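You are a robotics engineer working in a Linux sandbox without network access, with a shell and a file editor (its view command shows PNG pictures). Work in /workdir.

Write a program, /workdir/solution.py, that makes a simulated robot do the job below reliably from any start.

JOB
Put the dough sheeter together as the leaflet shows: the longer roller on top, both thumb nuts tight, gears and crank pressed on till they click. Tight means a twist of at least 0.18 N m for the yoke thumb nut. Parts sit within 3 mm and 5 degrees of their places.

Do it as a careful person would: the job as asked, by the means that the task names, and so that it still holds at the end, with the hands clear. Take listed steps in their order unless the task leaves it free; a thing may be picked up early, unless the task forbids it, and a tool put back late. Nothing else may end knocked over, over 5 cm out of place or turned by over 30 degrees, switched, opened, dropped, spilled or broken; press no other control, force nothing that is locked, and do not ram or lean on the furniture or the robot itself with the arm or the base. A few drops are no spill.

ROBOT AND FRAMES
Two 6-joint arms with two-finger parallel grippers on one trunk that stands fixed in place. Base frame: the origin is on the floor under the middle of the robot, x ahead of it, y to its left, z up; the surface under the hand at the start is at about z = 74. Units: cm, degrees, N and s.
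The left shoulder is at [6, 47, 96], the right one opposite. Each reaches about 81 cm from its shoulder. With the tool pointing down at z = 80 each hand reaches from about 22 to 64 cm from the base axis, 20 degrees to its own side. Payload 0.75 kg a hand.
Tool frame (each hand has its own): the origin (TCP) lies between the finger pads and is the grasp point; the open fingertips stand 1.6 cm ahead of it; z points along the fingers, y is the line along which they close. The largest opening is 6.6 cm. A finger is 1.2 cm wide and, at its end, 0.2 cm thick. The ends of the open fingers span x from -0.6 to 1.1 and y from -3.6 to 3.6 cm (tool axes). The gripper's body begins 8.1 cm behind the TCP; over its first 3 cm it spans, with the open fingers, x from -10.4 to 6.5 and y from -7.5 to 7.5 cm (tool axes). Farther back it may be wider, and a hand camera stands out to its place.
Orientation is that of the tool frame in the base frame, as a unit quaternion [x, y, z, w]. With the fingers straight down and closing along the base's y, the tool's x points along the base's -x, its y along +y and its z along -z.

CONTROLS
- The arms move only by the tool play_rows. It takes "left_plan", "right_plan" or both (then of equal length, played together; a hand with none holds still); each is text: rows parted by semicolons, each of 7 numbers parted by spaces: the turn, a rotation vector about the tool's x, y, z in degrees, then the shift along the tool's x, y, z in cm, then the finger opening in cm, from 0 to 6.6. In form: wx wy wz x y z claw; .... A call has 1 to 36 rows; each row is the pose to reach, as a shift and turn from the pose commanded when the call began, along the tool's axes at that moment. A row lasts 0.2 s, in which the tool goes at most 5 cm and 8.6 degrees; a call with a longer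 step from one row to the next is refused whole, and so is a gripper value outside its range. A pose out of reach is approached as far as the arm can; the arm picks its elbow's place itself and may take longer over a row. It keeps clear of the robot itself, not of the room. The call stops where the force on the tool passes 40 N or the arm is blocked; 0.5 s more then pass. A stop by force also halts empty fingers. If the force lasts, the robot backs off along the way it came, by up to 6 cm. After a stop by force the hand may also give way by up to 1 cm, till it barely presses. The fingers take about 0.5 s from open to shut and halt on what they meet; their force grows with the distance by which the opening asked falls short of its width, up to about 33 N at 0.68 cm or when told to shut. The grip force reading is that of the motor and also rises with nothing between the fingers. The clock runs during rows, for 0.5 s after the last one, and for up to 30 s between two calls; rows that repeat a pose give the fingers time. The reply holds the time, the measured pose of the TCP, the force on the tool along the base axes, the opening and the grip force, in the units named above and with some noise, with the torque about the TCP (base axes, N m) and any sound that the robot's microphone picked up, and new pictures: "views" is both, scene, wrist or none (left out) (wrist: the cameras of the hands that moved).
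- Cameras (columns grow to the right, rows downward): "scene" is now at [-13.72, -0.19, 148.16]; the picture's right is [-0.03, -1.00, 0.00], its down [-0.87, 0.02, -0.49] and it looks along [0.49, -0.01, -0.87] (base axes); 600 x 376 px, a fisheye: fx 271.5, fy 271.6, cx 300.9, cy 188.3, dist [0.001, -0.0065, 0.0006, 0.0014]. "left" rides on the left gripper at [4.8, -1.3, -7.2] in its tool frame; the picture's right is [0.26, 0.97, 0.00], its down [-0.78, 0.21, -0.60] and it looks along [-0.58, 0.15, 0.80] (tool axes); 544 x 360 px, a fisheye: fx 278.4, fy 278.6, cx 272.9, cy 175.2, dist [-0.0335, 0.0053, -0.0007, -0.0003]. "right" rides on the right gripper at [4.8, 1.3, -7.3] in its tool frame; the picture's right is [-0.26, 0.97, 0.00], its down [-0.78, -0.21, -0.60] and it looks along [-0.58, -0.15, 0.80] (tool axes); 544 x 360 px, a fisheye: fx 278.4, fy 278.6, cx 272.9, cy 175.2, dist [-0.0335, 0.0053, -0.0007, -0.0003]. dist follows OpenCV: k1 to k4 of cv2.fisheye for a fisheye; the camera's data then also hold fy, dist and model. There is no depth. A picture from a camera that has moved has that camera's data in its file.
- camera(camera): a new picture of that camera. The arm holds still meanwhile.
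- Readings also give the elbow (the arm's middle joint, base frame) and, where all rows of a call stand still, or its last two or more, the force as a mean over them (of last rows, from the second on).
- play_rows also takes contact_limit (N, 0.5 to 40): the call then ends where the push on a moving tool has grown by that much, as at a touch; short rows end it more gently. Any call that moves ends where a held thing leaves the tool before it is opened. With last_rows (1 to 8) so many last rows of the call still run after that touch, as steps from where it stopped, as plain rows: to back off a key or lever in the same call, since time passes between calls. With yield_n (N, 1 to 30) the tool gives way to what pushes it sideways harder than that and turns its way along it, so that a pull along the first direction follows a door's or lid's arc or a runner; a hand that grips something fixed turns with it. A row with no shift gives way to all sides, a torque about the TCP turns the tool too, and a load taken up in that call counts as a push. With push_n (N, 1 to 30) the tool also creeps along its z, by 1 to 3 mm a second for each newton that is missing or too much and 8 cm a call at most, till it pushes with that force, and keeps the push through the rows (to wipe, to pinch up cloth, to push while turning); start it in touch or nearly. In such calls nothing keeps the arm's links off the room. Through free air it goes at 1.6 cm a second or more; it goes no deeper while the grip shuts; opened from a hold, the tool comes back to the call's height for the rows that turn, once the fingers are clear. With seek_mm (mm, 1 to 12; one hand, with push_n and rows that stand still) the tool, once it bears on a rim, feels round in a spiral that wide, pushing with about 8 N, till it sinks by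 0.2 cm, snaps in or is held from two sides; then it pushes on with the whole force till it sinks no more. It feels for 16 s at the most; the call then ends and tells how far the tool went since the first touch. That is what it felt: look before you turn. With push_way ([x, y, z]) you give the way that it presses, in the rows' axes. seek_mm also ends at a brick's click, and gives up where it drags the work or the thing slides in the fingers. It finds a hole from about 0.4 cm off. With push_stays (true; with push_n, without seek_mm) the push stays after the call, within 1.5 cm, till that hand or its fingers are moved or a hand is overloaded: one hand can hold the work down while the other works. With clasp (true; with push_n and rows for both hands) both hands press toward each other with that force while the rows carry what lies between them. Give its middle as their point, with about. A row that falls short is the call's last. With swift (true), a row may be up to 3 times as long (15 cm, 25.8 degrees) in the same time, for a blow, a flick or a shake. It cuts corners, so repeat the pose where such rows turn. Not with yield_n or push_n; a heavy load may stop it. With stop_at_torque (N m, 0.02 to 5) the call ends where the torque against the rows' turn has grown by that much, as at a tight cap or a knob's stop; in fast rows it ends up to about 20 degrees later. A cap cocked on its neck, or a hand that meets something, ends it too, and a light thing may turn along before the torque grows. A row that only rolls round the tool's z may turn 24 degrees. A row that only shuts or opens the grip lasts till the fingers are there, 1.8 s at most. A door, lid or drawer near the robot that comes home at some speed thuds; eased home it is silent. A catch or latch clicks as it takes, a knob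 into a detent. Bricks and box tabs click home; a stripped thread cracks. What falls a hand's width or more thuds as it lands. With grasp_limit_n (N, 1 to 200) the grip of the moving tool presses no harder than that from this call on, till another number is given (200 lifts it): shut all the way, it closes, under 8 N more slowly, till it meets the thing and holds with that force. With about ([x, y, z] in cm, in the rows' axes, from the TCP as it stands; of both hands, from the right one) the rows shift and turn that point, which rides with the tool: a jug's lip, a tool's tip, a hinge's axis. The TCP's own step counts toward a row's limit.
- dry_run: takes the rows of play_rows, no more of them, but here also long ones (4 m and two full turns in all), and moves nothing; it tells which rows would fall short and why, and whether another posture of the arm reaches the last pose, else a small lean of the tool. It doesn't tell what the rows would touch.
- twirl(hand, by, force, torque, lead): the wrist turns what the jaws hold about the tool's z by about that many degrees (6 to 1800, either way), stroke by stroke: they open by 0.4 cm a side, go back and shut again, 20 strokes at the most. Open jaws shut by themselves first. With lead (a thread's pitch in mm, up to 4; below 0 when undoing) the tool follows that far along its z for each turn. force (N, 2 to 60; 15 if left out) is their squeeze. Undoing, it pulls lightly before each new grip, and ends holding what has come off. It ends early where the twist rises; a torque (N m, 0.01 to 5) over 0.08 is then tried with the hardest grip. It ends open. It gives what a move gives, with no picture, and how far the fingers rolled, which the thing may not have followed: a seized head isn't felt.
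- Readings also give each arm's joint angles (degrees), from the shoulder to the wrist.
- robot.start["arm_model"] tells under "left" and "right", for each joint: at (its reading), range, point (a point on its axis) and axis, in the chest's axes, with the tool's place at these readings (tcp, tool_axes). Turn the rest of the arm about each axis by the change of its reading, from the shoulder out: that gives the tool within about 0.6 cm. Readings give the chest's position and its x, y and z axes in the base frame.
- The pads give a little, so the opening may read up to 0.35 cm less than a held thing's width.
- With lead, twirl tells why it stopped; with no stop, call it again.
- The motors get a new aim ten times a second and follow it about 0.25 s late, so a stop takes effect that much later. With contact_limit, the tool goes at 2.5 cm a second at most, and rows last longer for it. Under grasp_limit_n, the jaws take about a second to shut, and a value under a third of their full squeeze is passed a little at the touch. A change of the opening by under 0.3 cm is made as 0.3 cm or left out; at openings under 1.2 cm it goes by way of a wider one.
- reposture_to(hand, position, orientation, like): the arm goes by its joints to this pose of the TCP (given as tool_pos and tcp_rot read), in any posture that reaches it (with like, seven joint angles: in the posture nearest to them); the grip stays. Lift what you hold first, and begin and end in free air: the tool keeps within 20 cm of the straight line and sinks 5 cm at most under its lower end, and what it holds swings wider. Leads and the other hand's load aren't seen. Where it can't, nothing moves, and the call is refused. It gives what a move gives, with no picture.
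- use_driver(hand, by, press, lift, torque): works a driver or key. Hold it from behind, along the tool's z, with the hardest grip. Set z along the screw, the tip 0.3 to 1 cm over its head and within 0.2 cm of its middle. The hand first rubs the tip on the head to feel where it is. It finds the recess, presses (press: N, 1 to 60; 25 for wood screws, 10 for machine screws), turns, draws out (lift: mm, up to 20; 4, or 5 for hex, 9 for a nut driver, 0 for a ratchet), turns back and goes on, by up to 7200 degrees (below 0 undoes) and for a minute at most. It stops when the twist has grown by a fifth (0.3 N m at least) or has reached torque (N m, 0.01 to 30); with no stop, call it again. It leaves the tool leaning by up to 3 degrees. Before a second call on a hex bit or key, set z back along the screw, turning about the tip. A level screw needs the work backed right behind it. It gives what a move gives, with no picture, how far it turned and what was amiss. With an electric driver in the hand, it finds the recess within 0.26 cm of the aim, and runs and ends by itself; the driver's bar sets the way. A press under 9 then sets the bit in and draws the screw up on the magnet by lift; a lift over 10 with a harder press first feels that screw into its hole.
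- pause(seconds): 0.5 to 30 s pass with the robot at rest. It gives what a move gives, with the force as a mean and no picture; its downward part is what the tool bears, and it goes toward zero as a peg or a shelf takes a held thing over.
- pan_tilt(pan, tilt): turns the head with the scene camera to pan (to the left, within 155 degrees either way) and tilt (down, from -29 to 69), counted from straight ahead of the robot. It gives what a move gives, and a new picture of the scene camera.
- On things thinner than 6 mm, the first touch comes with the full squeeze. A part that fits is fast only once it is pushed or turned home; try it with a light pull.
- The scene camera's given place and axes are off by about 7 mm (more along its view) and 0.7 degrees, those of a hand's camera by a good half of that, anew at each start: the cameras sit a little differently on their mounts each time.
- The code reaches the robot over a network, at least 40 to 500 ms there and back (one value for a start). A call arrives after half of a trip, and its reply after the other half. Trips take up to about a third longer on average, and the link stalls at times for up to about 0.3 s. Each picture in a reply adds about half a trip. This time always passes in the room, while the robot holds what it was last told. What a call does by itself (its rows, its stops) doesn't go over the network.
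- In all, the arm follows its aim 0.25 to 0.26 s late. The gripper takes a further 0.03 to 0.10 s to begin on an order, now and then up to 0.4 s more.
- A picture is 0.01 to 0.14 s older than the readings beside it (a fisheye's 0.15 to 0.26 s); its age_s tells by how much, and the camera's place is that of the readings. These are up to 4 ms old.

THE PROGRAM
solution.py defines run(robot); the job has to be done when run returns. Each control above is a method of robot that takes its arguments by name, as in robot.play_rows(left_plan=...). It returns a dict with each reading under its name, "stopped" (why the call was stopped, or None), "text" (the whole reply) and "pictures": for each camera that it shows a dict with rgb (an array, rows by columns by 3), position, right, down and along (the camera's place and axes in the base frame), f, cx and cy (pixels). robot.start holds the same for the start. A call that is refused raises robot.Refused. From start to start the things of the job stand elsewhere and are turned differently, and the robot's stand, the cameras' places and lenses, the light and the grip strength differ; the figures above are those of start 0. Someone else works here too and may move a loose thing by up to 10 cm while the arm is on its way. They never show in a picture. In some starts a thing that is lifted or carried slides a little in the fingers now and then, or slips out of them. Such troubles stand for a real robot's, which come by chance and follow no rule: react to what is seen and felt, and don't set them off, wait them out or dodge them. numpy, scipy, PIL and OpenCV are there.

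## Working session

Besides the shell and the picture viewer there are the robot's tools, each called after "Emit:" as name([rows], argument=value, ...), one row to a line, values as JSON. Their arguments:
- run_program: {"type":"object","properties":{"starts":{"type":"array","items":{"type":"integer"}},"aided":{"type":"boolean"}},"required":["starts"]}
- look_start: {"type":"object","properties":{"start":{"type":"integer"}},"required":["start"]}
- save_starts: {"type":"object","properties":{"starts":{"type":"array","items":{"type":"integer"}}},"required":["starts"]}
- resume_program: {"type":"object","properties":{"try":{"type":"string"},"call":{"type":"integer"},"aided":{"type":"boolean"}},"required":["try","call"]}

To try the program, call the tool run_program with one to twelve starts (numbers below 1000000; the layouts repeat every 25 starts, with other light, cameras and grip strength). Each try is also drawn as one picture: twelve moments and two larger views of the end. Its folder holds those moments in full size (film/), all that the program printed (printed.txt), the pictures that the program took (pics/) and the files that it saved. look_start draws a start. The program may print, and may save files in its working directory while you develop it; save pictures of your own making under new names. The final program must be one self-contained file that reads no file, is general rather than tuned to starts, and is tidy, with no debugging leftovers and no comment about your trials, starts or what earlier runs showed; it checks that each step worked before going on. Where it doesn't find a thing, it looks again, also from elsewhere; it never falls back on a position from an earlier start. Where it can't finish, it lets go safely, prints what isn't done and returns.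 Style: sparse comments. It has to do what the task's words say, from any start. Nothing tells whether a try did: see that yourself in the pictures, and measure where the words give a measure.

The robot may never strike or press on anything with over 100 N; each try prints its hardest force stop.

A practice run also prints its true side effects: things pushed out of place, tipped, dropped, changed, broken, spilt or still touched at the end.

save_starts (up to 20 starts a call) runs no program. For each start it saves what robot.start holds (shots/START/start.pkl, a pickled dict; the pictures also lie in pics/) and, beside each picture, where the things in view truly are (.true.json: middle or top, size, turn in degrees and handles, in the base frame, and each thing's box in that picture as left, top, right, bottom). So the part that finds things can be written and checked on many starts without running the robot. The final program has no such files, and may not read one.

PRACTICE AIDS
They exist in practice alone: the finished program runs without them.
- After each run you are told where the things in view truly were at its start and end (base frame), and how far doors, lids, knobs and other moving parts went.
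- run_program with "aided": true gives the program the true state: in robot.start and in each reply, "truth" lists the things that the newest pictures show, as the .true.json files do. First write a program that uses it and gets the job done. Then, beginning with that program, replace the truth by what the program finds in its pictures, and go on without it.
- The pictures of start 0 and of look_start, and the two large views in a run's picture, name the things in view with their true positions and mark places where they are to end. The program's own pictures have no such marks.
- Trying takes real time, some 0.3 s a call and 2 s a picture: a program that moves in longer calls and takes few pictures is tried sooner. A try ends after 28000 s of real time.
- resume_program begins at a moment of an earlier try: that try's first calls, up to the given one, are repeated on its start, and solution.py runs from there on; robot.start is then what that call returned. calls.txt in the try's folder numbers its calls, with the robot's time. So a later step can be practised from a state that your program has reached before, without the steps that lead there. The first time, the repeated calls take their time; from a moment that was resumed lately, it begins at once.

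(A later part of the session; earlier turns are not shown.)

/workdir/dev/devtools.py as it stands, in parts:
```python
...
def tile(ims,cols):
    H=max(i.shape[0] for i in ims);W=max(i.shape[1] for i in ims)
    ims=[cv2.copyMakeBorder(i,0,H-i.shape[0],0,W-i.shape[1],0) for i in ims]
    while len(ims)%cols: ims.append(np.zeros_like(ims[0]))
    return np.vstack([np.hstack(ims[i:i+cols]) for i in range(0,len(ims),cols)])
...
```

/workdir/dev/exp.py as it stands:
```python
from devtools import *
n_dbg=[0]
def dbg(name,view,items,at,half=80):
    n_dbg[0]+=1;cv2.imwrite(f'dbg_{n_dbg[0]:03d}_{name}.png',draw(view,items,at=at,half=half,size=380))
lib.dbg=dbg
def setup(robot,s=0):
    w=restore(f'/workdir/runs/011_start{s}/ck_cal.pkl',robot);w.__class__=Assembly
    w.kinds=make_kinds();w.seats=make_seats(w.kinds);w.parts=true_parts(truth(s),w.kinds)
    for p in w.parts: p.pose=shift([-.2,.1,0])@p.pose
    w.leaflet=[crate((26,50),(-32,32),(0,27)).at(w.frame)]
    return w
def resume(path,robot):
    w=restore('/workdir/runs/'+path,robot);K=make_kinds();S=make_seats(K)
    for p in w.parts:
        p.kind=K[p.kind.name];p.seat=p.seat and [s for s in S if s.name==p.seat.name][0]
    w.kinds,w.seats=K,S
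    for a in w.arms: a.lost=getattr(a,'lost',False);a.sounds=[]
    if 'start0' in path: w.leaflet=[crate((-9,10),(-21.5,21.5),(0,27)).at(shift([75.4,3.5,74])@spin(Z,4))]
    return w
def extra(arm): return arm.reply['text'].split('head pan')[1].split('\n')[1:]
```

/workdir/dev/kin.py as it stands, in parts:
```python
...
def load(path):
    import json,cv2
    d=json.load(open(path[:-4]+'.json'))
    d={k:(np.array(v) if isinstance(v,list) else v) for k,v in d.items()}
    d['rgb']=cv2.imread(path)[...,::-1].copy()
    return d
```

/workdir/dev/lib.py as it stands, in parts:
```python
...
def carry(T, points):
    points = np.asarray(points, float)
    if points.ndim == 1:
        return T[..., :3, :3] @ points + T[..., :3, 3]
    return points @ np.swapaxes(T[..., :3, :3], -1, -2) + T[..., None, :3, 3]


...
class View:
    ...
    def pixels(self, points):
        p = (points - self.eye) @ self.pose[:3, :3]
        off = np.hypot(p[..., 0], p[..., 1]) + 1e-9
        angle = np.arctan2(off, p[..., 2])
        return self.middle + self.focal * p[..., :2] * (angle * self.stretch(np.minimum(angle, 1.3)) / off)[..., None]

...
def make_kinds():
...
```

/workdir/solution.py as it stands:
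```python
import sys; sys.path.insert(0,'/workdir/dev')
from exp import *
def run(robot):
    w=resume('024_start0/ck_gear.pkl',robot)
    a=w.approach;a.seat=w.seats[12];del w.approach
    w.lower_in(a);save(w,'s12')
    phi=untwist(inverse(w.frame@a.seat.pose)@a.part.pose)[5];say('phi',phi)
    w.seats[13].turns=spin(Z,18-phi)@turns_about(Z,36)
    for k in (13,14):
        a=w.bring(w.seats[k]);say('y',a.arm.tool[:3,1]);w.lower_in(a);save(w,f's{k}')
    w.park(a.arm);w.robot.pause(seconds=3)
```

View /workdir/tmp/a.png

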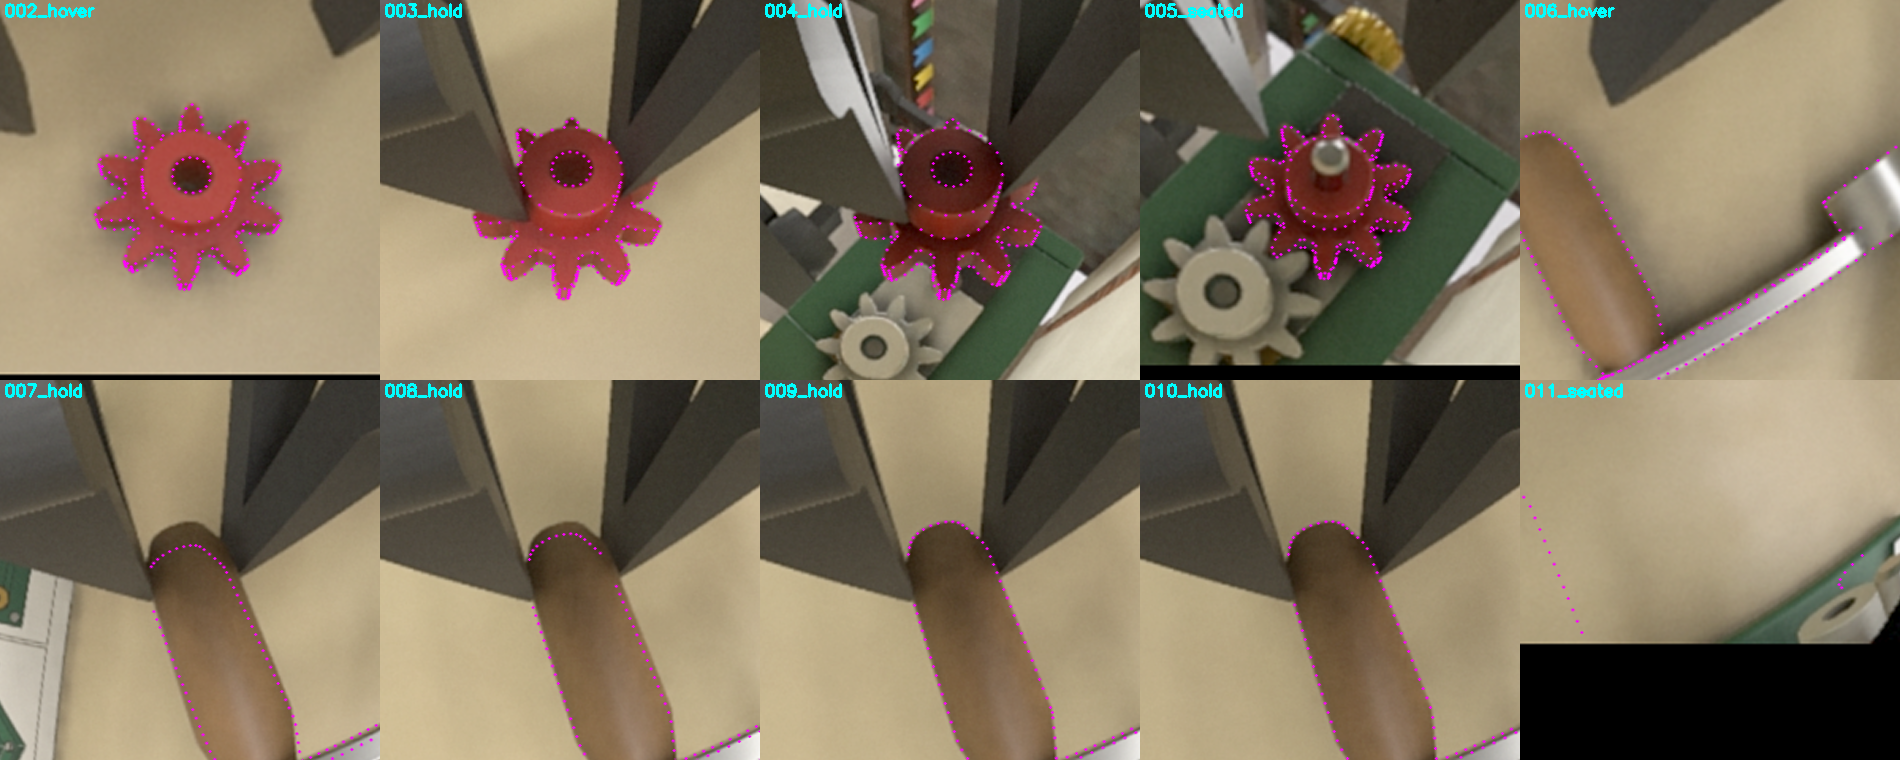

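```bash
cd /workdir
ls shots/3 shots/3/pics; python - <<'E'
import cv2,numpy as np,sys
sys.path.insert(0,'dev')
from devtools import tile
ims=[]
for s in range(25):
    import glob
    f=glob.glob(f'shots/{s}/pics/*scene.png')[0]
    im=cv2.imread(f)[20:230,110:490];cv2.putText(im,str(s),(4,16),0,.6,(0,255,255),2);ims.append(im)
cv2.imwrite('tmp/a.png',tile(ims,5))
E
```

```text
shots/3:
pics
start.pkl

shots/3/pics:
000_left.json
000_left.png
000_left.true.json
000_right.json
000_right.png
000_right.true.json
000_scene.json
000_scene.png
000_scene.true.json
```

View /workdir/tmp/a.png

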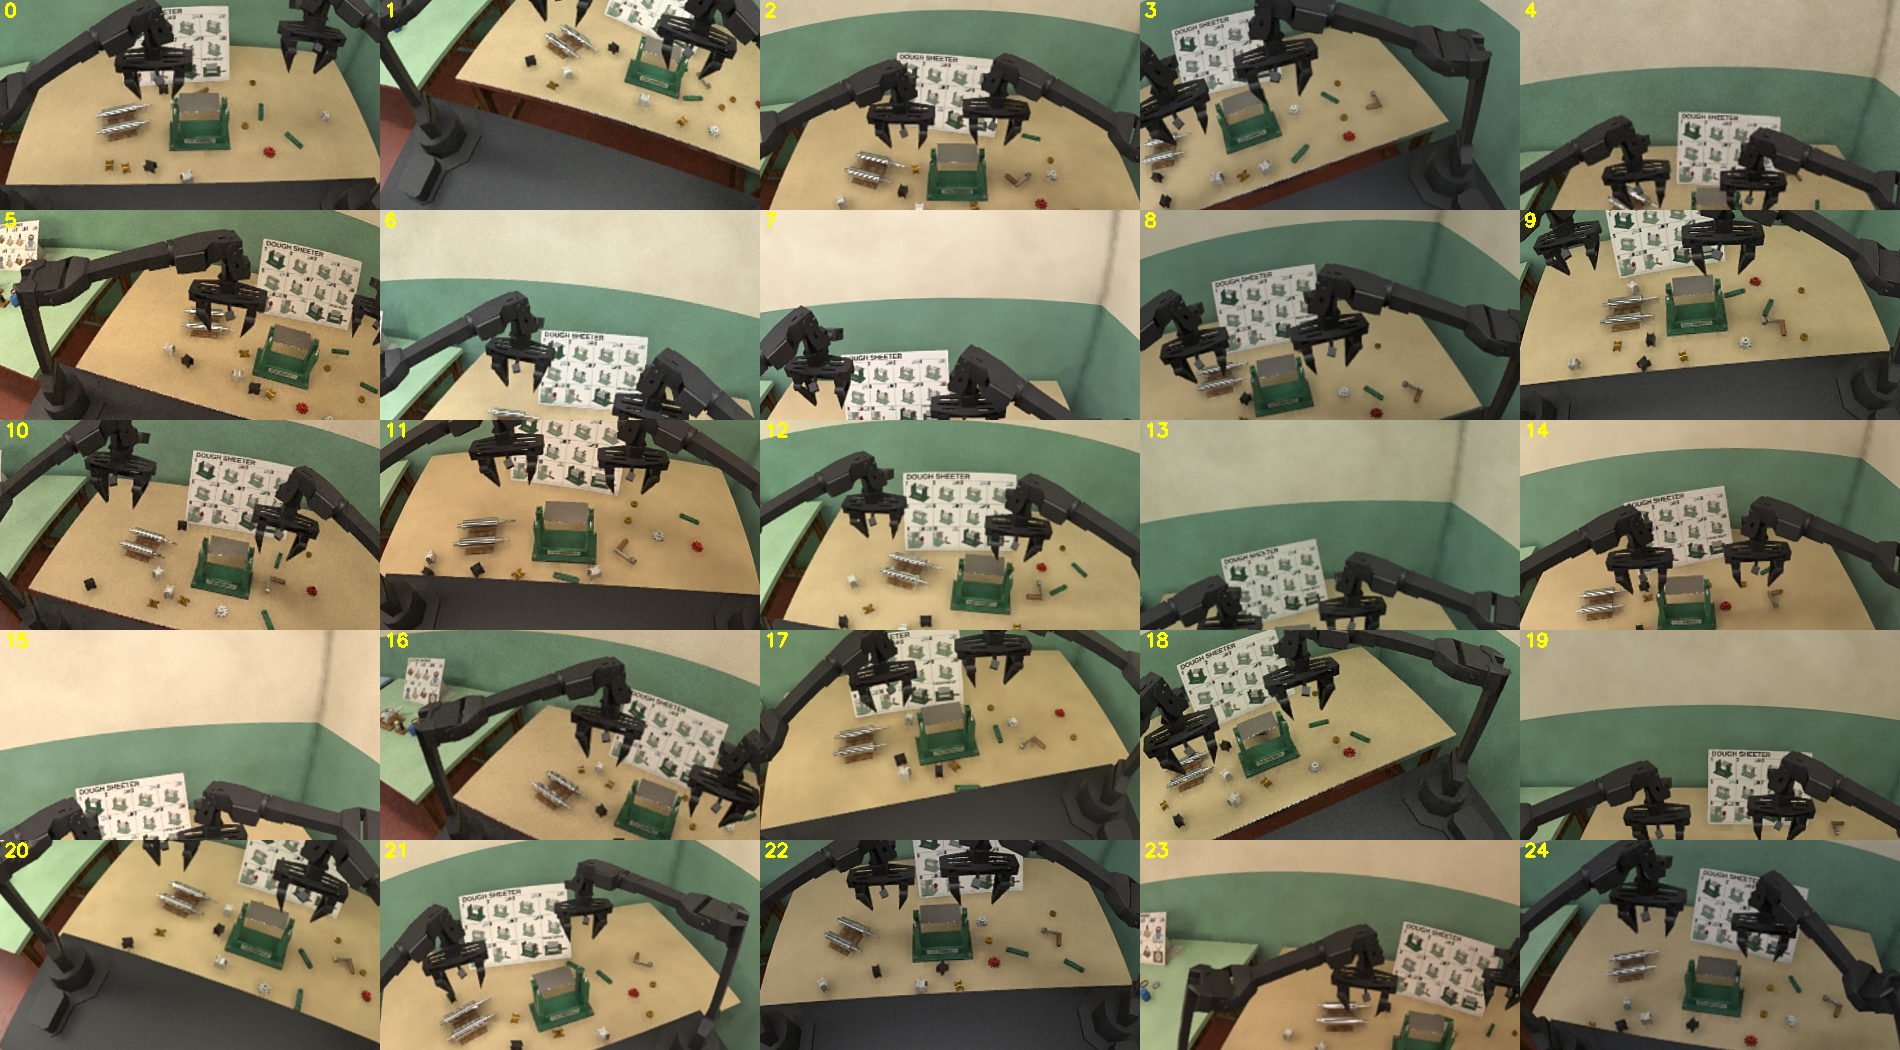

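```bash
cd /workdir; cat runs/011_start0/solution.py; cat > dev/c1.py <<'E'
from exp import *
K=make_kinds();out={}
def sil(v,shape,T):
    m=np.zeros(v.rgb.shape[:2],np.uint8)
    for s in shape.solids: cv2.fillConvexPoly(m,cv2.convexHull((v.pixels(carry(T,s))*8).astype(np.int32)),1,8,3)
    return m
for s,f in ((0,'011_start0/views.pkl'),(8,'011_start8/views.pkl'),(0,'013_start0/shots.pkl')):
    V=pickle.load(open('/workdir/runs/'+f,'rb'));print(type(V),len(V),type(V[0]) if isinstance(V,list) else V.keys())
E
cd dev; python c1.py; python - <<'E'
import pickle
L=pickle.load(open('/workdir/tmp/layouts.pkl','rb'))
for s in (0,1,3,8,21): print(s,[t for t in L[s][1] if 'leaflet' in t['name']],len(L[s][1]))
E
```

```text
import sys; sys.path.insert(0,'/workdir/dev')
from devtools import *
def run(robot):
    t0=time.time()
    w=Workplace(Proxy(robot))
    for a in w.arms: a.resume()
    for a in w.arms: w.park(a)
    head=View(w.robot.camera(camera='scene')['pictures']['scene'])
    F=w.find_frame(head);print('frame',untwist(F))
    w.calibration=Calibration(w.arms,F);w.leaflet=[crate((24,50),(-32,32),(0,27)).at(F)]
    views={}
    for a in w.arms:
        views[a.hand]=w.calibrate(a);w.park(a)
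        c=w.calibration;print(a.hand,len(views[a.hand]),norm(c.misses(c.x,a),axis=1),'learned',a.learned)
    print(untwist(w.frame),'\n',c.x[4:].reshape(6,6),'\n',np.sqrt(np.diag(np.linalg.inv(c.information)))[4:].reshape(6,6))
    for a in w.arms:
        for read,v in views[a.hand]: w.repose(a,read,v)
    pickle.dump((head,views),open('views.pkl','wb'))
    save(w,'cal');print('time',time.time()-t0,time.process_time(),a.reply['t'])
0 [] 16
1 [] 14
3 [] 15
8 [] 15
21 [{'name': 'dough sheeter leaflet', 'centre': [77.3, -14.3, 87.3], 'size': [42.0, 19.3, 26.5], 'yaw': -102.0, 'tilt': 0, 'foot_top_z': [74.0, 100.5], 'box': [275, 168, 519, 376]}] 16Traceback (most recent call last):
  File "/workdir/dev/c1.py", line 8, in <module>
    V=pickle.load(open('/workdir/runs/'+f,'rb'));print(type(V),len(V),type(V[0]) if isinstance(V,list) else V.keys())
                                                                                                            ^^^^^^
AttributeError: 'tuple' object has no attribute 'keys'
```

```bash
cd /workdir; ls; wc -l src/*.py dev/*.py
```

```text
dev
pics
runs
shots
solution.py
src
start0
tmp
   167 src/10_space.py
   178 src/20_shapes.py
   178 src/30_sight.py
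   187 src/40_arm.py
   184 src/50_room.py
    98 src/55_calib.py
   228 src/60_kinds.py
   121 src/70_cell.py
   186 src/72_plan.py
   144 src/80_handle.py
    94 src/82_nuts.py
    71 src/85_job.py
    57 dev/an1.py
    37 dev/an2.py
    19 dev/an3.py
    30 dev/an4.py
    17 dev/an5.py
    14 dev/an6.py
    21 dev/an7.py
    44 dev/ba0.py
    10 dev/build.py
     8 dev/c1.py
    13 dev/crop.py
    61 dev/devtools.py
    20 dev/exp.py
    43 dev/fg0.py
    31 dev/fg1.py
    33 dev/fg2.py
    40 dev/fg3.py
    16 dev/fr0.py
    34 dev/fr1.py
    35 dev/frs.py
    47 dev/gfit.py
    68 dev/kin.py
  1839 dev/lib.py
    14 dev/mont.py
    48 dev/mv.py
    14 dev/n1.py
    17 dev/p1.py
    17 dev/p2.py
    24 dev/p3.py
    78 dev/parts0.py
    67 dev/shapefit.py
     9 dev/show.py
     7 dev/v1.py
    39 dev/v2.py
    20 dev/v3.py
     9 dev/v4.py
   116 dev/vis.py
  4852 total
```

```bash
cd /workdir; cat src/10_space.py src/20_shapes.py src/30_sight.py
```

```text
"""Assembles the dough sheeter with two arms.

Units are cm and degrees. Poses are 4x4 matrices; most helpers also take stacks of them.
"""
import copy
import functools
import itertools
import re
from dataclasses import dataclass, field

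import cv2
import numpy as np
from scipy.optimize import least_squares
from scipy.spatial import ConvexHull
from scipy.spatial.transform import Rotation


class Setback(Exception):
    """A step did not work; it may be tried again."""


# ---------------------------------------------------------------- poses

X, Y, Z = np.eye(3)
EYE = np.eye(4)
norm = np.linalg.norm


def unit(v):
    return v / (norm(v, axis=-1, keepdims=True) + 1e-12)


def rigid(axes, place=(0, 0, 0)):
    axes, place = np.asarray(axes, float), np.asarray(place, float)
    T = np.zeros(np.broadcast_shapes(axes.shape[:-2], place.shape[:-1]) + (4, 4))
    T[..., :3, :3], T[..., :3, 3], T[..., 3, 3] = axes, place, 1
    return T


def shift(place):
    return rigid(np.eye(3), place)


def spin(axis, degrees):
    angle = np.radians(np.asarray(degrees, float))[..., None, None]
    K = np.array([[0, -axis[2], axis[1]], [axis[2], 0, -axis[0]], [-axis[1], axis[0], 0]])
    return rigid(np.eye(3) + np.sin(angle) * K + (1 - np.cos(angle)) * (K @ K))


def inverse(T):
    axes = np.swapaxes(T[..., :3, :3], -1, -2)
    return rigid(axes, -(axes @ T[..., :3, 3:])[..., 0])


def carry(T, points):
    points = np.asarray(points, float)
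    if points.ndim == 1:
        return T[..., :3, :3] @ points + T[..., :3, 3]
    return points @ np.swapaxes(T[..., :3, :3], -1, -2) + T[..., None, :3, 3]


def twist(d):
    """Pose from a shift and a rotation vector."""
    d = np.asarray(d, float)
    axes = Rotation.from_rotvec(d[..., 3:].reshape(-1, 3), degrees=True).as_matrix()
    return rigid(axes.reshape(d.shape[:-1] + (3, 3)), d[..., :3])


def untwist(T):
    turn = Rotation.from_matrix(T[..., :3, :3].reshape(-1, 3, 3)).as_rotvec(degrees=True)
    return np.concatenate([T[..., :3, 3], turn.reshape(T.shape[:-2] + (3,))], -1)


def wrapped(degrees, period=360):
    return (degrees + period / 2) % period - period / 2


def angle_between(a, b):
    return np.degrees(np.arccos(np.clip((unit(a) * unit(b)).sum(-1), -1, 1)))


def lattice(*axes):
    return np.stack(np.meshgrid(*axes, indexing='ij'), -1).reshape(-1, len(axes))


def glide(start, end, step=0.5):
    """Poses on the straight way from start to end, both included."""
    d = untwist(inverse(start) @ end)
    n = int(max(norm(d[:3]) / step, norm(d[3:]) / (4 * step))) + 2
    return start @ twist(np.linspace(0, 1, n)[:, None] * d)


# ---------------------------------------------------------------- kinematics

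UPPER_ARM = np.array([5.955, 0, 30])
FOREARM, HAND = 30.0, 19.97
LOWEST = np.array([-100, -75, 24, -165, 10, -170])
HIGHEST = np.array([130, 71, 160, 165, 123, 170])


@dataclass
class Chain:
    side: int
    base: np.ndarray

    def links(self, q):
        """Frames of the six joints and of the tool."""
        q = np.asarray(q, float)
        s = self.side
        waist = self.base @ spin(Z, s * q[..., 0])
        upper = waist @ spin(Y, q[..., 1])
        elbow = upper @ shift(UPPER_ARM) @ spin(Y, q[..., 2])
        roll = elbow @ shift(FOREARM * Z) @ spin(Z, s * q[..., 3])
        pitch = roll @ spin(Y, q[..., 4])
        turn = pitch @ spin(Z, s * q[..., 5])
        return waist, upper, elbow, roll, pitch, turn, turn @ shift(HAND * Z)

    def tool(self, q):
        return self.links(q)[-1]

    def joints(self, T):
        """Joint angles for tool poses; the elbow is straight where they are out of reach."""
        T = inverse(self.base) @ T
        d = carry(T, -HAND * Z)
        upper, lead = norm(UPPER_ARM), np.arctan2(UPPER_ARM[0], UPPER_ARM[2])
        cos = np.clip(((d * d).sum(-1) - upper ** 2 - FOREARM ** 2) / (2 * upper * FOREARM), -1, 1)
        bend = np.arccos(cos)
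        lean = (np.arctan2(np.hypot(d[..., 0], d[..., 1]), d[..., 2])
                - np.arctan2(FOREARM * np.sin(bend), upper + FOREARM * cos))
        waist, q2, q3 = np.degrees([np.arctan2(d[..., 1], d[..., 0]), lean - lead, bend + lead])
        M = inverse(spin(Z, waist) @ spin(Y, q2 + q3)) @ T
        roll, pitch, turn = np.degrees([np.arctan2(M[..., 1, 2], M[..., 0, 2]),
                                        np.arccos(np.clip(M[..., 2, 2], -1, 1)),
                                        np.arctan2(M[..., 2, 1], -M[..., 2, 0])])
        return np.stack([self.side * waist, q2, q3, self.side * roll, pitch, self.side * turn], -1)

    def jacobian(self, q):
        """Shift and turn of the tool, along the base axes, for a degree of each joint."""
        *frames, tool = self.links(q)
        axes = np.array([f[:3, :3] @ a for f, a in
                         zip(frames, (self.side * Z, Y, Y, self.side * Z, Y, self.side * Z))])
        levers = tool[:3, 3] - np.array([f[:3, 3] for f in frames])
        return np.c_[np.radians(np.cross(axes, levers)), axes].T

    def weight_torques(self, q, load=0.0):
        """Torque of the arm's weight, and of a load in kg, on each joint (N m)."""
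        *frames, tool = self.links(q)
        masses = ((0.8, carry(frames[1], 0.65 * UPPER_ARM), 2), (0.7, carry(frames[2], 16.5 * Z), 3),
                  (0.9, carry(tool, -0.7 * X - 10.5 * Z), 6), (load, tool[..., :3, 3], 6))
        torques = np.zeros(np.shape(q))
        for j, axis in enumerate((self.side * Z, Y, Y, self.side * Z, Y, self.side * Z)):
            about = frames[j][..., :3, :3] @ axis
            for mass, at, last in masses:
                if j < last:
                    lever = (at - frames[j][..., :3, 3]) / 100
                    torques[..., j] += (np.cross(lever, -9.81 * mass * Z) * about).sum(-1)
        return torques


def slack(q):
    """Degrees left to the nearest joint limit."""
    return np.minimum(q - LOWEST, HIGHEST - q).min(-1)


def travel(a, b):
    """Rough time of a joint move, in seconds."""
    return (np.abs(a - b) / [25, 25, 30, 40, 40, 50]).max(-1) + (np.abs(a - b) / 300).sum(-1)


# ---------------------------------------------------------------- shapes

AXIS_ORDER = {0: [2, 0, 1], 1: [0, 2, 1], 2: [0, 1, 2]}


def block(xs, ys, zs):
    return lattice(xs, ys, zs).astype(float)


def prism(outline, ends, axis=2):
    return np.array([[u, v, w] for w in ends for u, v in outline], float)[:, AXIS_ORDER[axis]]


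def circle(radius, at=(0, 0), n=24):
    t = np.arange(n) * 2 * np.pi / n
    radius = radius * (2 / (1 + np.cos(np.pi / n)) if n > 8 else 1)
    return np.c_[at[0] + radius * np.cos(t), at[1] + radius * np.sin(t)]


def drum(radii, ends, at=(0, 0), axis=2, n=24):
    return np.vstack([prism(circle(r, at, n), [w], axis)
                      for r, w in zip(np.broadcast_to(radii, len(ends)), ends)])


def hole(radius, level, at=(0, 0), facing=1):
    return drum(radius, [level], at, n=16), facing * Z


class Shape:
    """A union of convex solids, with sample points along its edges and drawn marks."""

    def __init__(self, solids, marks=(), step=0.2, edgeless=()):
        self.solids, self.step = solids, step
        planes, samples = [], []

        def sample(a, b, left, right, mark):
            n = max(1, round(norm(b - a) / step))
            samples.extend(np.r_[a + (b - a) * t, unit(b - a), left, right, mark, norm(b - a) / n]
                           for t in (np.arange(n) + 0.5) / n)

        for k, corners in enumerate(solids):
            hull = ConvexHull(corners)
            faces = hull.equations
            planes.append(faces[np.unique(faces.round(3) + 0.0, axis=0, return_index=True)[1]])
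            for i, neighbours in enumerate(() if k in edgeless else hull.neighbors):
                for j in neighbours:
                    if j > i and faces[i, :3] @ faces[j, :3] < 0.9995:
                        a, b = corners[np.intersect1d(hull.simplices[i], hull.simplices[j])]
                        sample(a, b, faces[i, :3], faces[j, :3], False)
        for outline, normal in marks:
            for a, b in zip(outline, np.roll(outline, -1, 0)):
                sample(a, b, normal, normal, True)
        self.planes = np.vstack(planes).astype(np.float32)
        self.first = np.cumsum([0] + [len(p) for p in planes[:-1]])
        corners = np.vstack(solids)
        self.centre = (corners.min(0) + corners.max(0)) / 2
        self.radius = norm(corners - self.centre, axis=1).max()

        samples = np.array(samples)
        points, along, left, right, (mark, length) = *np.split(samples[:, :12], 4, 1), samples[:, 12:].T
        out = unit(left + right)
        buried = sum(self.holds(points + 0.02 * (np.cos(t) * out + np.sin(t) * np.cross(along, out))).astype(int)
                     for t in (np.arange(12) + 0.3) * np.pi / 6)
        rounded = ((left * right).sum(1) > 0.85) & (mark == 0)
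        keep = (mark > 0) | np.where(rounded, buried <= 6, (buried != 6) & (buried < 11))
        self.points, self.along, self.left, self.right, self.rounded, self.length = (
            a[keep] for a in (points, along, left, right, rounded, length))

    def depths(self, points):
        return np.asarray(points, np.float32) @ self.planes[:, :3].T + self.planes[:, 3]

    def holds(self, points):
        return (np.maximum.reduceat(self.depths(points), self.first, axis=1) < 0).any(1)

    def hides(self, eye, points, grow=-0.01):
        """Whether the shape, grown a little, lies between the eye and each point."""
        sight, to = points - eye, self.centre - eye
        t = np.clip(sight @ to / (sight * sight).sum(1), 0, 1)
        near = np.flatnonzero(norm(t[:, None] * sight - to, axis=1) < self.radius + 2 * abs(grow))
        hidden = np.zeros(len(points), bool)
        a = self.depths(eye[None]) - np.float32(grow)
        for some in np.array_split(near, len(near) // 1500 + 1) if len(near) else ():
            b = self.depths(points[some]) - np.float32(grow)
            t = a / np.where(np.abs(a - b) < 1e-7, 1e-7, a - b)
            enter = np.maximum.reduceat(np.where(a > 0, np.where(b > 0, 2, t), 0), self.first, axis=1)
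            leave = np.minimum.reduceat(np.where((b > 0) & (a <= 0), t, 1), self.first, axis=1)
            hidden[some] = (enter < leave).any(1)
        return hidden

    def visible(self, eye):
        sight = eye - self.points
        left, right = (sight * self.left).sum(1) > 0, (sight * self.right).sum(1) > 0
        i = np.flatnonzero(np.where(self.rounded, left != right, left | right))
        return i[~self.hides(eye, self.points[i])]


# The frame's axes: x to its rear, y to its left, origin on the table under its middle.
CHEEK, STUD, POST_TOP, STUD_TOP = 7.4, 2.7, 14.8, 17.0
SLOT_FLOOR, LOWER_AXIS, UPPER_AXIS = 6.2, 7.6, 11.3
SIDES = (1, -1)


def frame_shape():
    solids = [block((-5.96, 5.96), (-9.96, 9.96), (0, 1.15)), block((-3.96, -3.22), (-6.63, 6.63), (1.15, 4.3)),
              prism([(3.2, 8.9), (10, 10.6), (10, 10.52), (3.2, 8.82)], (-6.6, 6.6), axis=1)]
    for s in SIDES:
        ys = (s * 6.63, s * 8.18)
        solids += [block((-3.98, 3.98), ys, (1.15, 6.18))]
        solids += [block((t * 1.27, t * 3.98), ys, (6.18, 14.78)) for t in SIDES]
        solids += [drum((0.28, 0.28, 0.2), (14.78, 16.85, STUD_TOP), (-STUD, s * CHEEK), n=12),
                   drum(0.28, (14.78, 15.8), (STUD, s * CHEEK), n=12)]
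        solids += [drum(0.62, (1.15, 1.7), (t * 5, s * 9), n=6) for t in SIDES]
    label = np.array([[-3.99, y, z] for y, z in ((-5.05, 1.6), (5.05, 1.6), (5.05, 3.9), (-5.05, 3.9))])
    return Shape(solids, [(label, -X)], step=0.4)


def bearing_shape(height, top, bottom):
    solids = []
    for s in SIDES:
        solids += [block((-1.15, 1.15), (s * 0.65, s * 1.2), (0, height))]
        solids += [block((t * 0.87, t * 1.15), (s * 1.2, s * 1.8), (0, height)) for t in SIDES]
    t = np.linspace(0, np.pi, 8)
    y, d = 0.65 * np.cos(t), 0.65 * np.sin(t)
    solids += [prism([(y[k], z) for k in (i, i + 1) for z in (bottom * d[k], height - top * d[k])],
                     (-1.15, 1.15), axis=0) for i in range(7)]
    return Shape(solids)


def yoke_shape():
    outline = [(s * x, t * y) for s in SIDES for t in SIDES for x, y in ((0.9, 3.6), (0.5, 4))]
    return Shape([prism(outline, (0, 1))], [hole(0.36, z, (0, s * STUD), f) for s in SIDES for z, f in ((1, 1), (0, -1))])


def nut_shape():
    return Shape([drum(1.26, (0, 1.2))], [hole(0.3, 1.2), hole(0.3, 0, facing=-1)])


def gear_shape():
    tooth = prism([(x, s * y) for s in SIDES for x, y in ((1.2, 0.26), (1.75, 0.26), (2.17, 0.1))], (0, 0.95))
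    return Shape([drum(1.03, (0.95, 2.2)), drum(1.45, (0, 0.95), n=20)] + [carry(spin(Z, 36 * k), tooth) for k in range(10)],
                 [hole(0.4, 2.2), hole(0.4, 0, facing=-1)])


BARREL, JOURNAL = 6.2, 8.75


def roller_shape(end):
    return Shape([drum(1.8, (-BARREL, BARREL)), drum(0.6, (BARREL, JOURNAL), n=16), drum(0.6, (-JOURNAL, -BARREL), n=16),
                  drum(0.39, (JOURNAL, end), n=16)], step=0.25)


def rest_shape():
    rails = [block((s * x - 0.35, s * x + 0.35), (-4.5, 4.5), (0.8, 1.5)) for s in SIDES for x in (2.1, 5.7)]
    return Shape([block((-7, 7), (-4.95, 4.95), (0, 0.8))] + rails, step=0.4)


def crank_shape():
    return Shape([drum(1.06, (0, 1.4)), block((0.7, 6.88), (-0.75, 0.75), (0, 0.5)),
                  drum((0.68, 0.94, 0.94, 0.66), (0.5, 1.5, 5.35, 6), (6, 0))], [hole(0.41, 1.4), hole(0.41, 0, facing=-1)])


TIP = np.array([0.34, 0, 1.6])


def finger_solids(opening, side):
    """In tool axes. The inner face leans, so that the opening is the gap between the tips."""
    blade = [(x, y, z) for xs, thick, z in (((-0.17, 0.85), 0.16, 1.6), ((-1.85, 1.72), 1.7, -2.9),
                                            ((-2.69, 2.15), 1.9, -5.1)) for x in xs for y in (0, thick)]
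    solids = [np.array(blade), drum(0.9, (0, 1.9), (1.86, -5.02), axis=1), block((-1.8, 1.9), (0, 1.9), (-8, -5))]
    return [np.c_[s[:, 0], side * (opening / 2 + 0.198 - 0.107 * s[:, 2] + s[:, 1]), s[:, 2]] for s in solids]


def fingers_shape(opening):
    screws = [(drum(0.075, [s * (opening / 2 + 0.85)], (-0.05 + 1.22 * k, -6.25), axis=1, n=8), -s * Y)
              for s in SIDES for k in (-1, 0, 1)]
    return Shape(finger_solids(opening, 1) + finger_solids(opening, -1), screws, step=0.15, edgeless=(2, 5))


# ---------------------------------------------------------------- pictures and edges

class View:
    """A fisheye picture, its camera's pose and the shapes that stand in front of it."""

    def __init__(self, picture, pose=None, screens=()):
        self.rgb = picture['rgb']
        self.size = np.array(self.rgb.shape[1::-1])
        self.focal, self.middle = np.array([picture['f'], picture['fy']]), np.array([picture['cx'], picture['cy']])
        self.dist = picture['dist']
        given = rigid(np.column_stack([picture[k] for k in ('right', 'down', 'along')]), picture['position'])
        self.pose = twist(untwist(given)) if pose is None else pose
        self.screens = list(screens)
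        self.cache = {}

    def copy(self, pose, rgb):
        other = copy.copy(self)
        other.pose, other.rgb, other.screens, other.cache = pose, rgb, [], {}
        return other

    @property
    def eye(self):
        return self.pose[:3, 3]

    def stretch(self, angle):
        return 1 + angle ** 2 * np.polyval(self.dist[::-1], angle ** 2)

    def pixels(self, points):
        p = (points - self.eye) @ self.pose[:3, :3]
        off = np.hypot(p[..., 0], p[..., 1]) + 1e-9
        angle = np.arctan2(off, p[..., 2])
        return self.middle + self.focal * p[..., :2] * (angle * self.stretch(np.minimum(angle, 1.3)) / off)[..., None]

    def rays(self, pixels):
        p = (np.asarray(pixels, float) - self.middle) / self.focal
        angle = off = norm(p, axis=-1, keepdims=True) + 1e-9
        for _ in range(5):
            angle = off / self.stretch(angle)
        return np.concatenate([p * np.sin(angle) / off, np.cos(angle)], -1) @ self.pose[:3, :3].T

    def on_level(self, pixels, z):
        rays = self.rays(pixels)
        return self.eye + rays * (z - self.eye[2]) / np.minimum(rays[..., 2:], -1e-3)

    def inside(self, pixels, border=3):
        return (((pixels > border) & (pixels < self.size - 1 - border)).all(-1)
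                & (norm(pixels - self.middle, axis=-1) < self.focal[0] - border))

    def lookup(self, image, pixels):
        u, v = np.moveaxis(np.clip(np.round(pixels), 0, self.size - 1).astype(int), -1, 0)
        return image[v, u]

    def hidden(self, points, others=(), grow=0.06):
        hidden = np.zeros(len(points), bool)
        for shape, T in self.screens + list(others):
            back = inverse(T)
            hidden[~hidden] = shape.hides(carry(back, self.eye), carry(back, points[~hidden]), grow)
        return hidden

    def gradients(self):
        if 'gradients' not in self.cache:
            tone = 255 * (self.rgb.astype(np.float32) / 255) ** 0.75
            tone = cv2.GaussianBlur(tone, (0, 0), 0.8)
            self.cache['gradients'] = [cv2.Sobel(tone, -1, *order, scale=1 / 8) for order in ((1, 0), (0, 1))]
        return self.cache['gradients']

    def edge_maps(self, spread):
        """How much of an edge there is near each pixel, for twelve directions of its normal."""
        if spread not in self.cache:
            gx, gy = self.gradients()
            xx, yy, xy = (gx * gx).sum(2), (gy * gy).sum(2), (gx * gy).sum(2)
            maps = []
            for t in np.arange(12) * np.pi / 12:
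                c, s = float(np.cos(t)), float(np.sin(t))
                aligned = (c * c * xx + s * s * yy + 2 * c * s * xy) / (xx + yy + 1e-6)
                edge = cv2.dilate((xx + yy) / (xx + yy + 15) * cv2.pow(aligned, 8), np.ones((spread, spread)))
                maps.append((255 * cv2.GaussianBlur(edge, (0, 0), 0.4 * spread)).astype(np.uint8))
            self.cache[spread] = np.array(maps)
        return self.cache[spread]

    def edges(self, shape, T, others=()):
        """The shape's edge samples in view: points, pixels, normals, pixels per cm of shift, weights."""
        i = shape.visible(carry(inverse(T), self.eye))
        points = carry(T, shape.points[i])
        shown = self.inside(self.pixels(points))
        shown[shown] = ~self.hidden(points[shown], others)
        i, points = i[shown], points[shown]
        pixels = self.pixels(points)
        rate = np.stack([self.pixels(points + 1e-3 * axis) - pixels for axis in np.eye(3)], 2) * 1e3
        along = np.einsum('nij,nj->ni', rate, shape.along[i] @ T[:3, :3].T)
        normals = unit(along[:, ::-1] * [1, -1])
        weights = np.minimum(1, norm(along, axis=1) * shape.length[i] / 3)
        return points, pixels, normals, np.einsum('ni,nij->nj', normals, rate), weights

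    def edges_across(self, pixels, normals, reach):
        """Offsets and strengths of the four best edges along each normal."""
        steps = np.arange(-reach - 1, reach + 1.1, 0.5)
        tangents = normals[:, ::-1] * [1, -1]
        across = along = 0
        for aside in (-1.2, 0, 1.2):
            at = ((pixels + aside * tangents)[:, None] + steps[:, None] * normals[:, None]).astype(np.float32)
            gx, gy = (cv2.remap(g, at, None, cv2.INTER_CUBIC) / 3 for g in self.gradients())
            across = across + gx * normals[:, 0, None, None] + gy * normals[:, 1, None, None]
            along = along + gx * tangents[:, 0, None, None] + gy * tangents[:, 1, None, None]
        across, along = (across ** 2).sum(2), (along ** 2).sum(2)
        size = np.sqrt(across)
        a, b, c = size[:, :-2], size[:, 1:-1], size[:, 2:]
        strength = across / (across + 8) * (across / (across + along + 1e-6)) ** 3
        strength = np.where((b > a) & (b >= c), strength[:, 1:-1], 0)
        offsets = steps[1:-1] + 0.25 * np.clip((a - c) / (a - 2 * b + c - 1e-9), -1, 1)
        best = np.argsort(-strength * np.exp(-0.5 * (offsets / reach) ** 2), axis=1)[:, :4]
        return np.take_along_axis(offsets, best, 1), np.take_along_axis(strength, best, 1)


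@dataclass
class Fit:
    pose: np.ndarray
    information: np.ndarray
    quality: float
    support: float


def fit_edges(views, shape, T, spread, about=None, others=(), reaches=(5, 3, 2)):
    """Moves the shape onto the pictures' edges; spread is its leeway along and round the axes of about."""
    about = T @ shift(shape.centre) if about is None else about
    local, spread = inverse(about) @ T, np.maximum(spread, 1e-3)
    moved = np.zeros(6)
    for reach in reaches:
        found = []
        for view in views:
            points, pixels, normals, rate, weights = view.edges(shape, about @ twist(moved) @ local, others)
            if len(points):
                rate = rate @ about[:3, :3]
                levers = carry(inverse(about), points) - moved[:3]
                found.append((np.c_[rate, np.radians(np.cross(levers, rate))], weights,
                              *view.edges_across(pixels, normals, reach + 1)))
        if not found:
            return Fit(T, np.zeros((6, 6)), 0, 0)
        A, weights, offsets, strengths = map(np.concatenate, zip(*found))

        def pull(step, width):
            share = strengths * np.exp(-0.5 * ((offsets - (A @ step)[:, None]) / width) ** 2)
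            total = share.sum(1)
            return (share * offsets).sum(1) / (total + 1e-9), weights * total / (total + 0.25)

        step = np.zeros(6)
        for width in np.geomspace(0.6 * reach, max(0.7, 0.25 * reach), 8):
            wanted, trust = pull(step, width)
            weighted = A.T * (0.3 * trust / width ** 2)
            information = weighted @ A
            step = np.linalg.solve(information + np.diag(spread ** -2), weighted @ wanted - moved / spread ** 2)
        moved = untwist(shift(moved[:3]) @ twist(step) @ twist(np.r_[0, 0, 0, moved[3:]]))
    support = pull(step, 1.0)[1].sum()
    return Fit(about @ twist(moved) @ local, information, support / (weights.sum() + 1), support)


def rank_moves(view, shape, T, moves, others=(), spread=5, keep=3):
    """The few of many small moves that lay the shape best on the picture's edges, all unlike."""
    points, _, normals, _, weights = view.edges(shape, T, others)
    some = np.flatnonzero(weights > 0.3)
    some = some[::max(1, len(some) // 200)]
    if not len(some):
        return [T]
    way = np.round(np.arctan2(normals[some, 1], normals[some, 0]) / np.pi * 12).astype(int) % 12
    scores = []
    for batch in np.array_split(moves, len(moves) // 500 + 1):
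        u, v = np.clip(view.pixels(carry(batch, points[some])).round(), 0, view.size - 1).astype(int).T
        scores.append(view.edge_maps(spread)[way[:, None], v, u].mean(0))
    scores = np.concatenate(scores)
    marks = view.pixels(carry(moves, points[some[::max(1, len(some) // 10)]]))
    best = []
    for _ in range(keep):
        i = scores.argmax()
        best.append(moves[i] @ T)
        scores[norm(marks - marks[i], axis=2).mean(1) < 1.5 * spread] = -1
    return best
```

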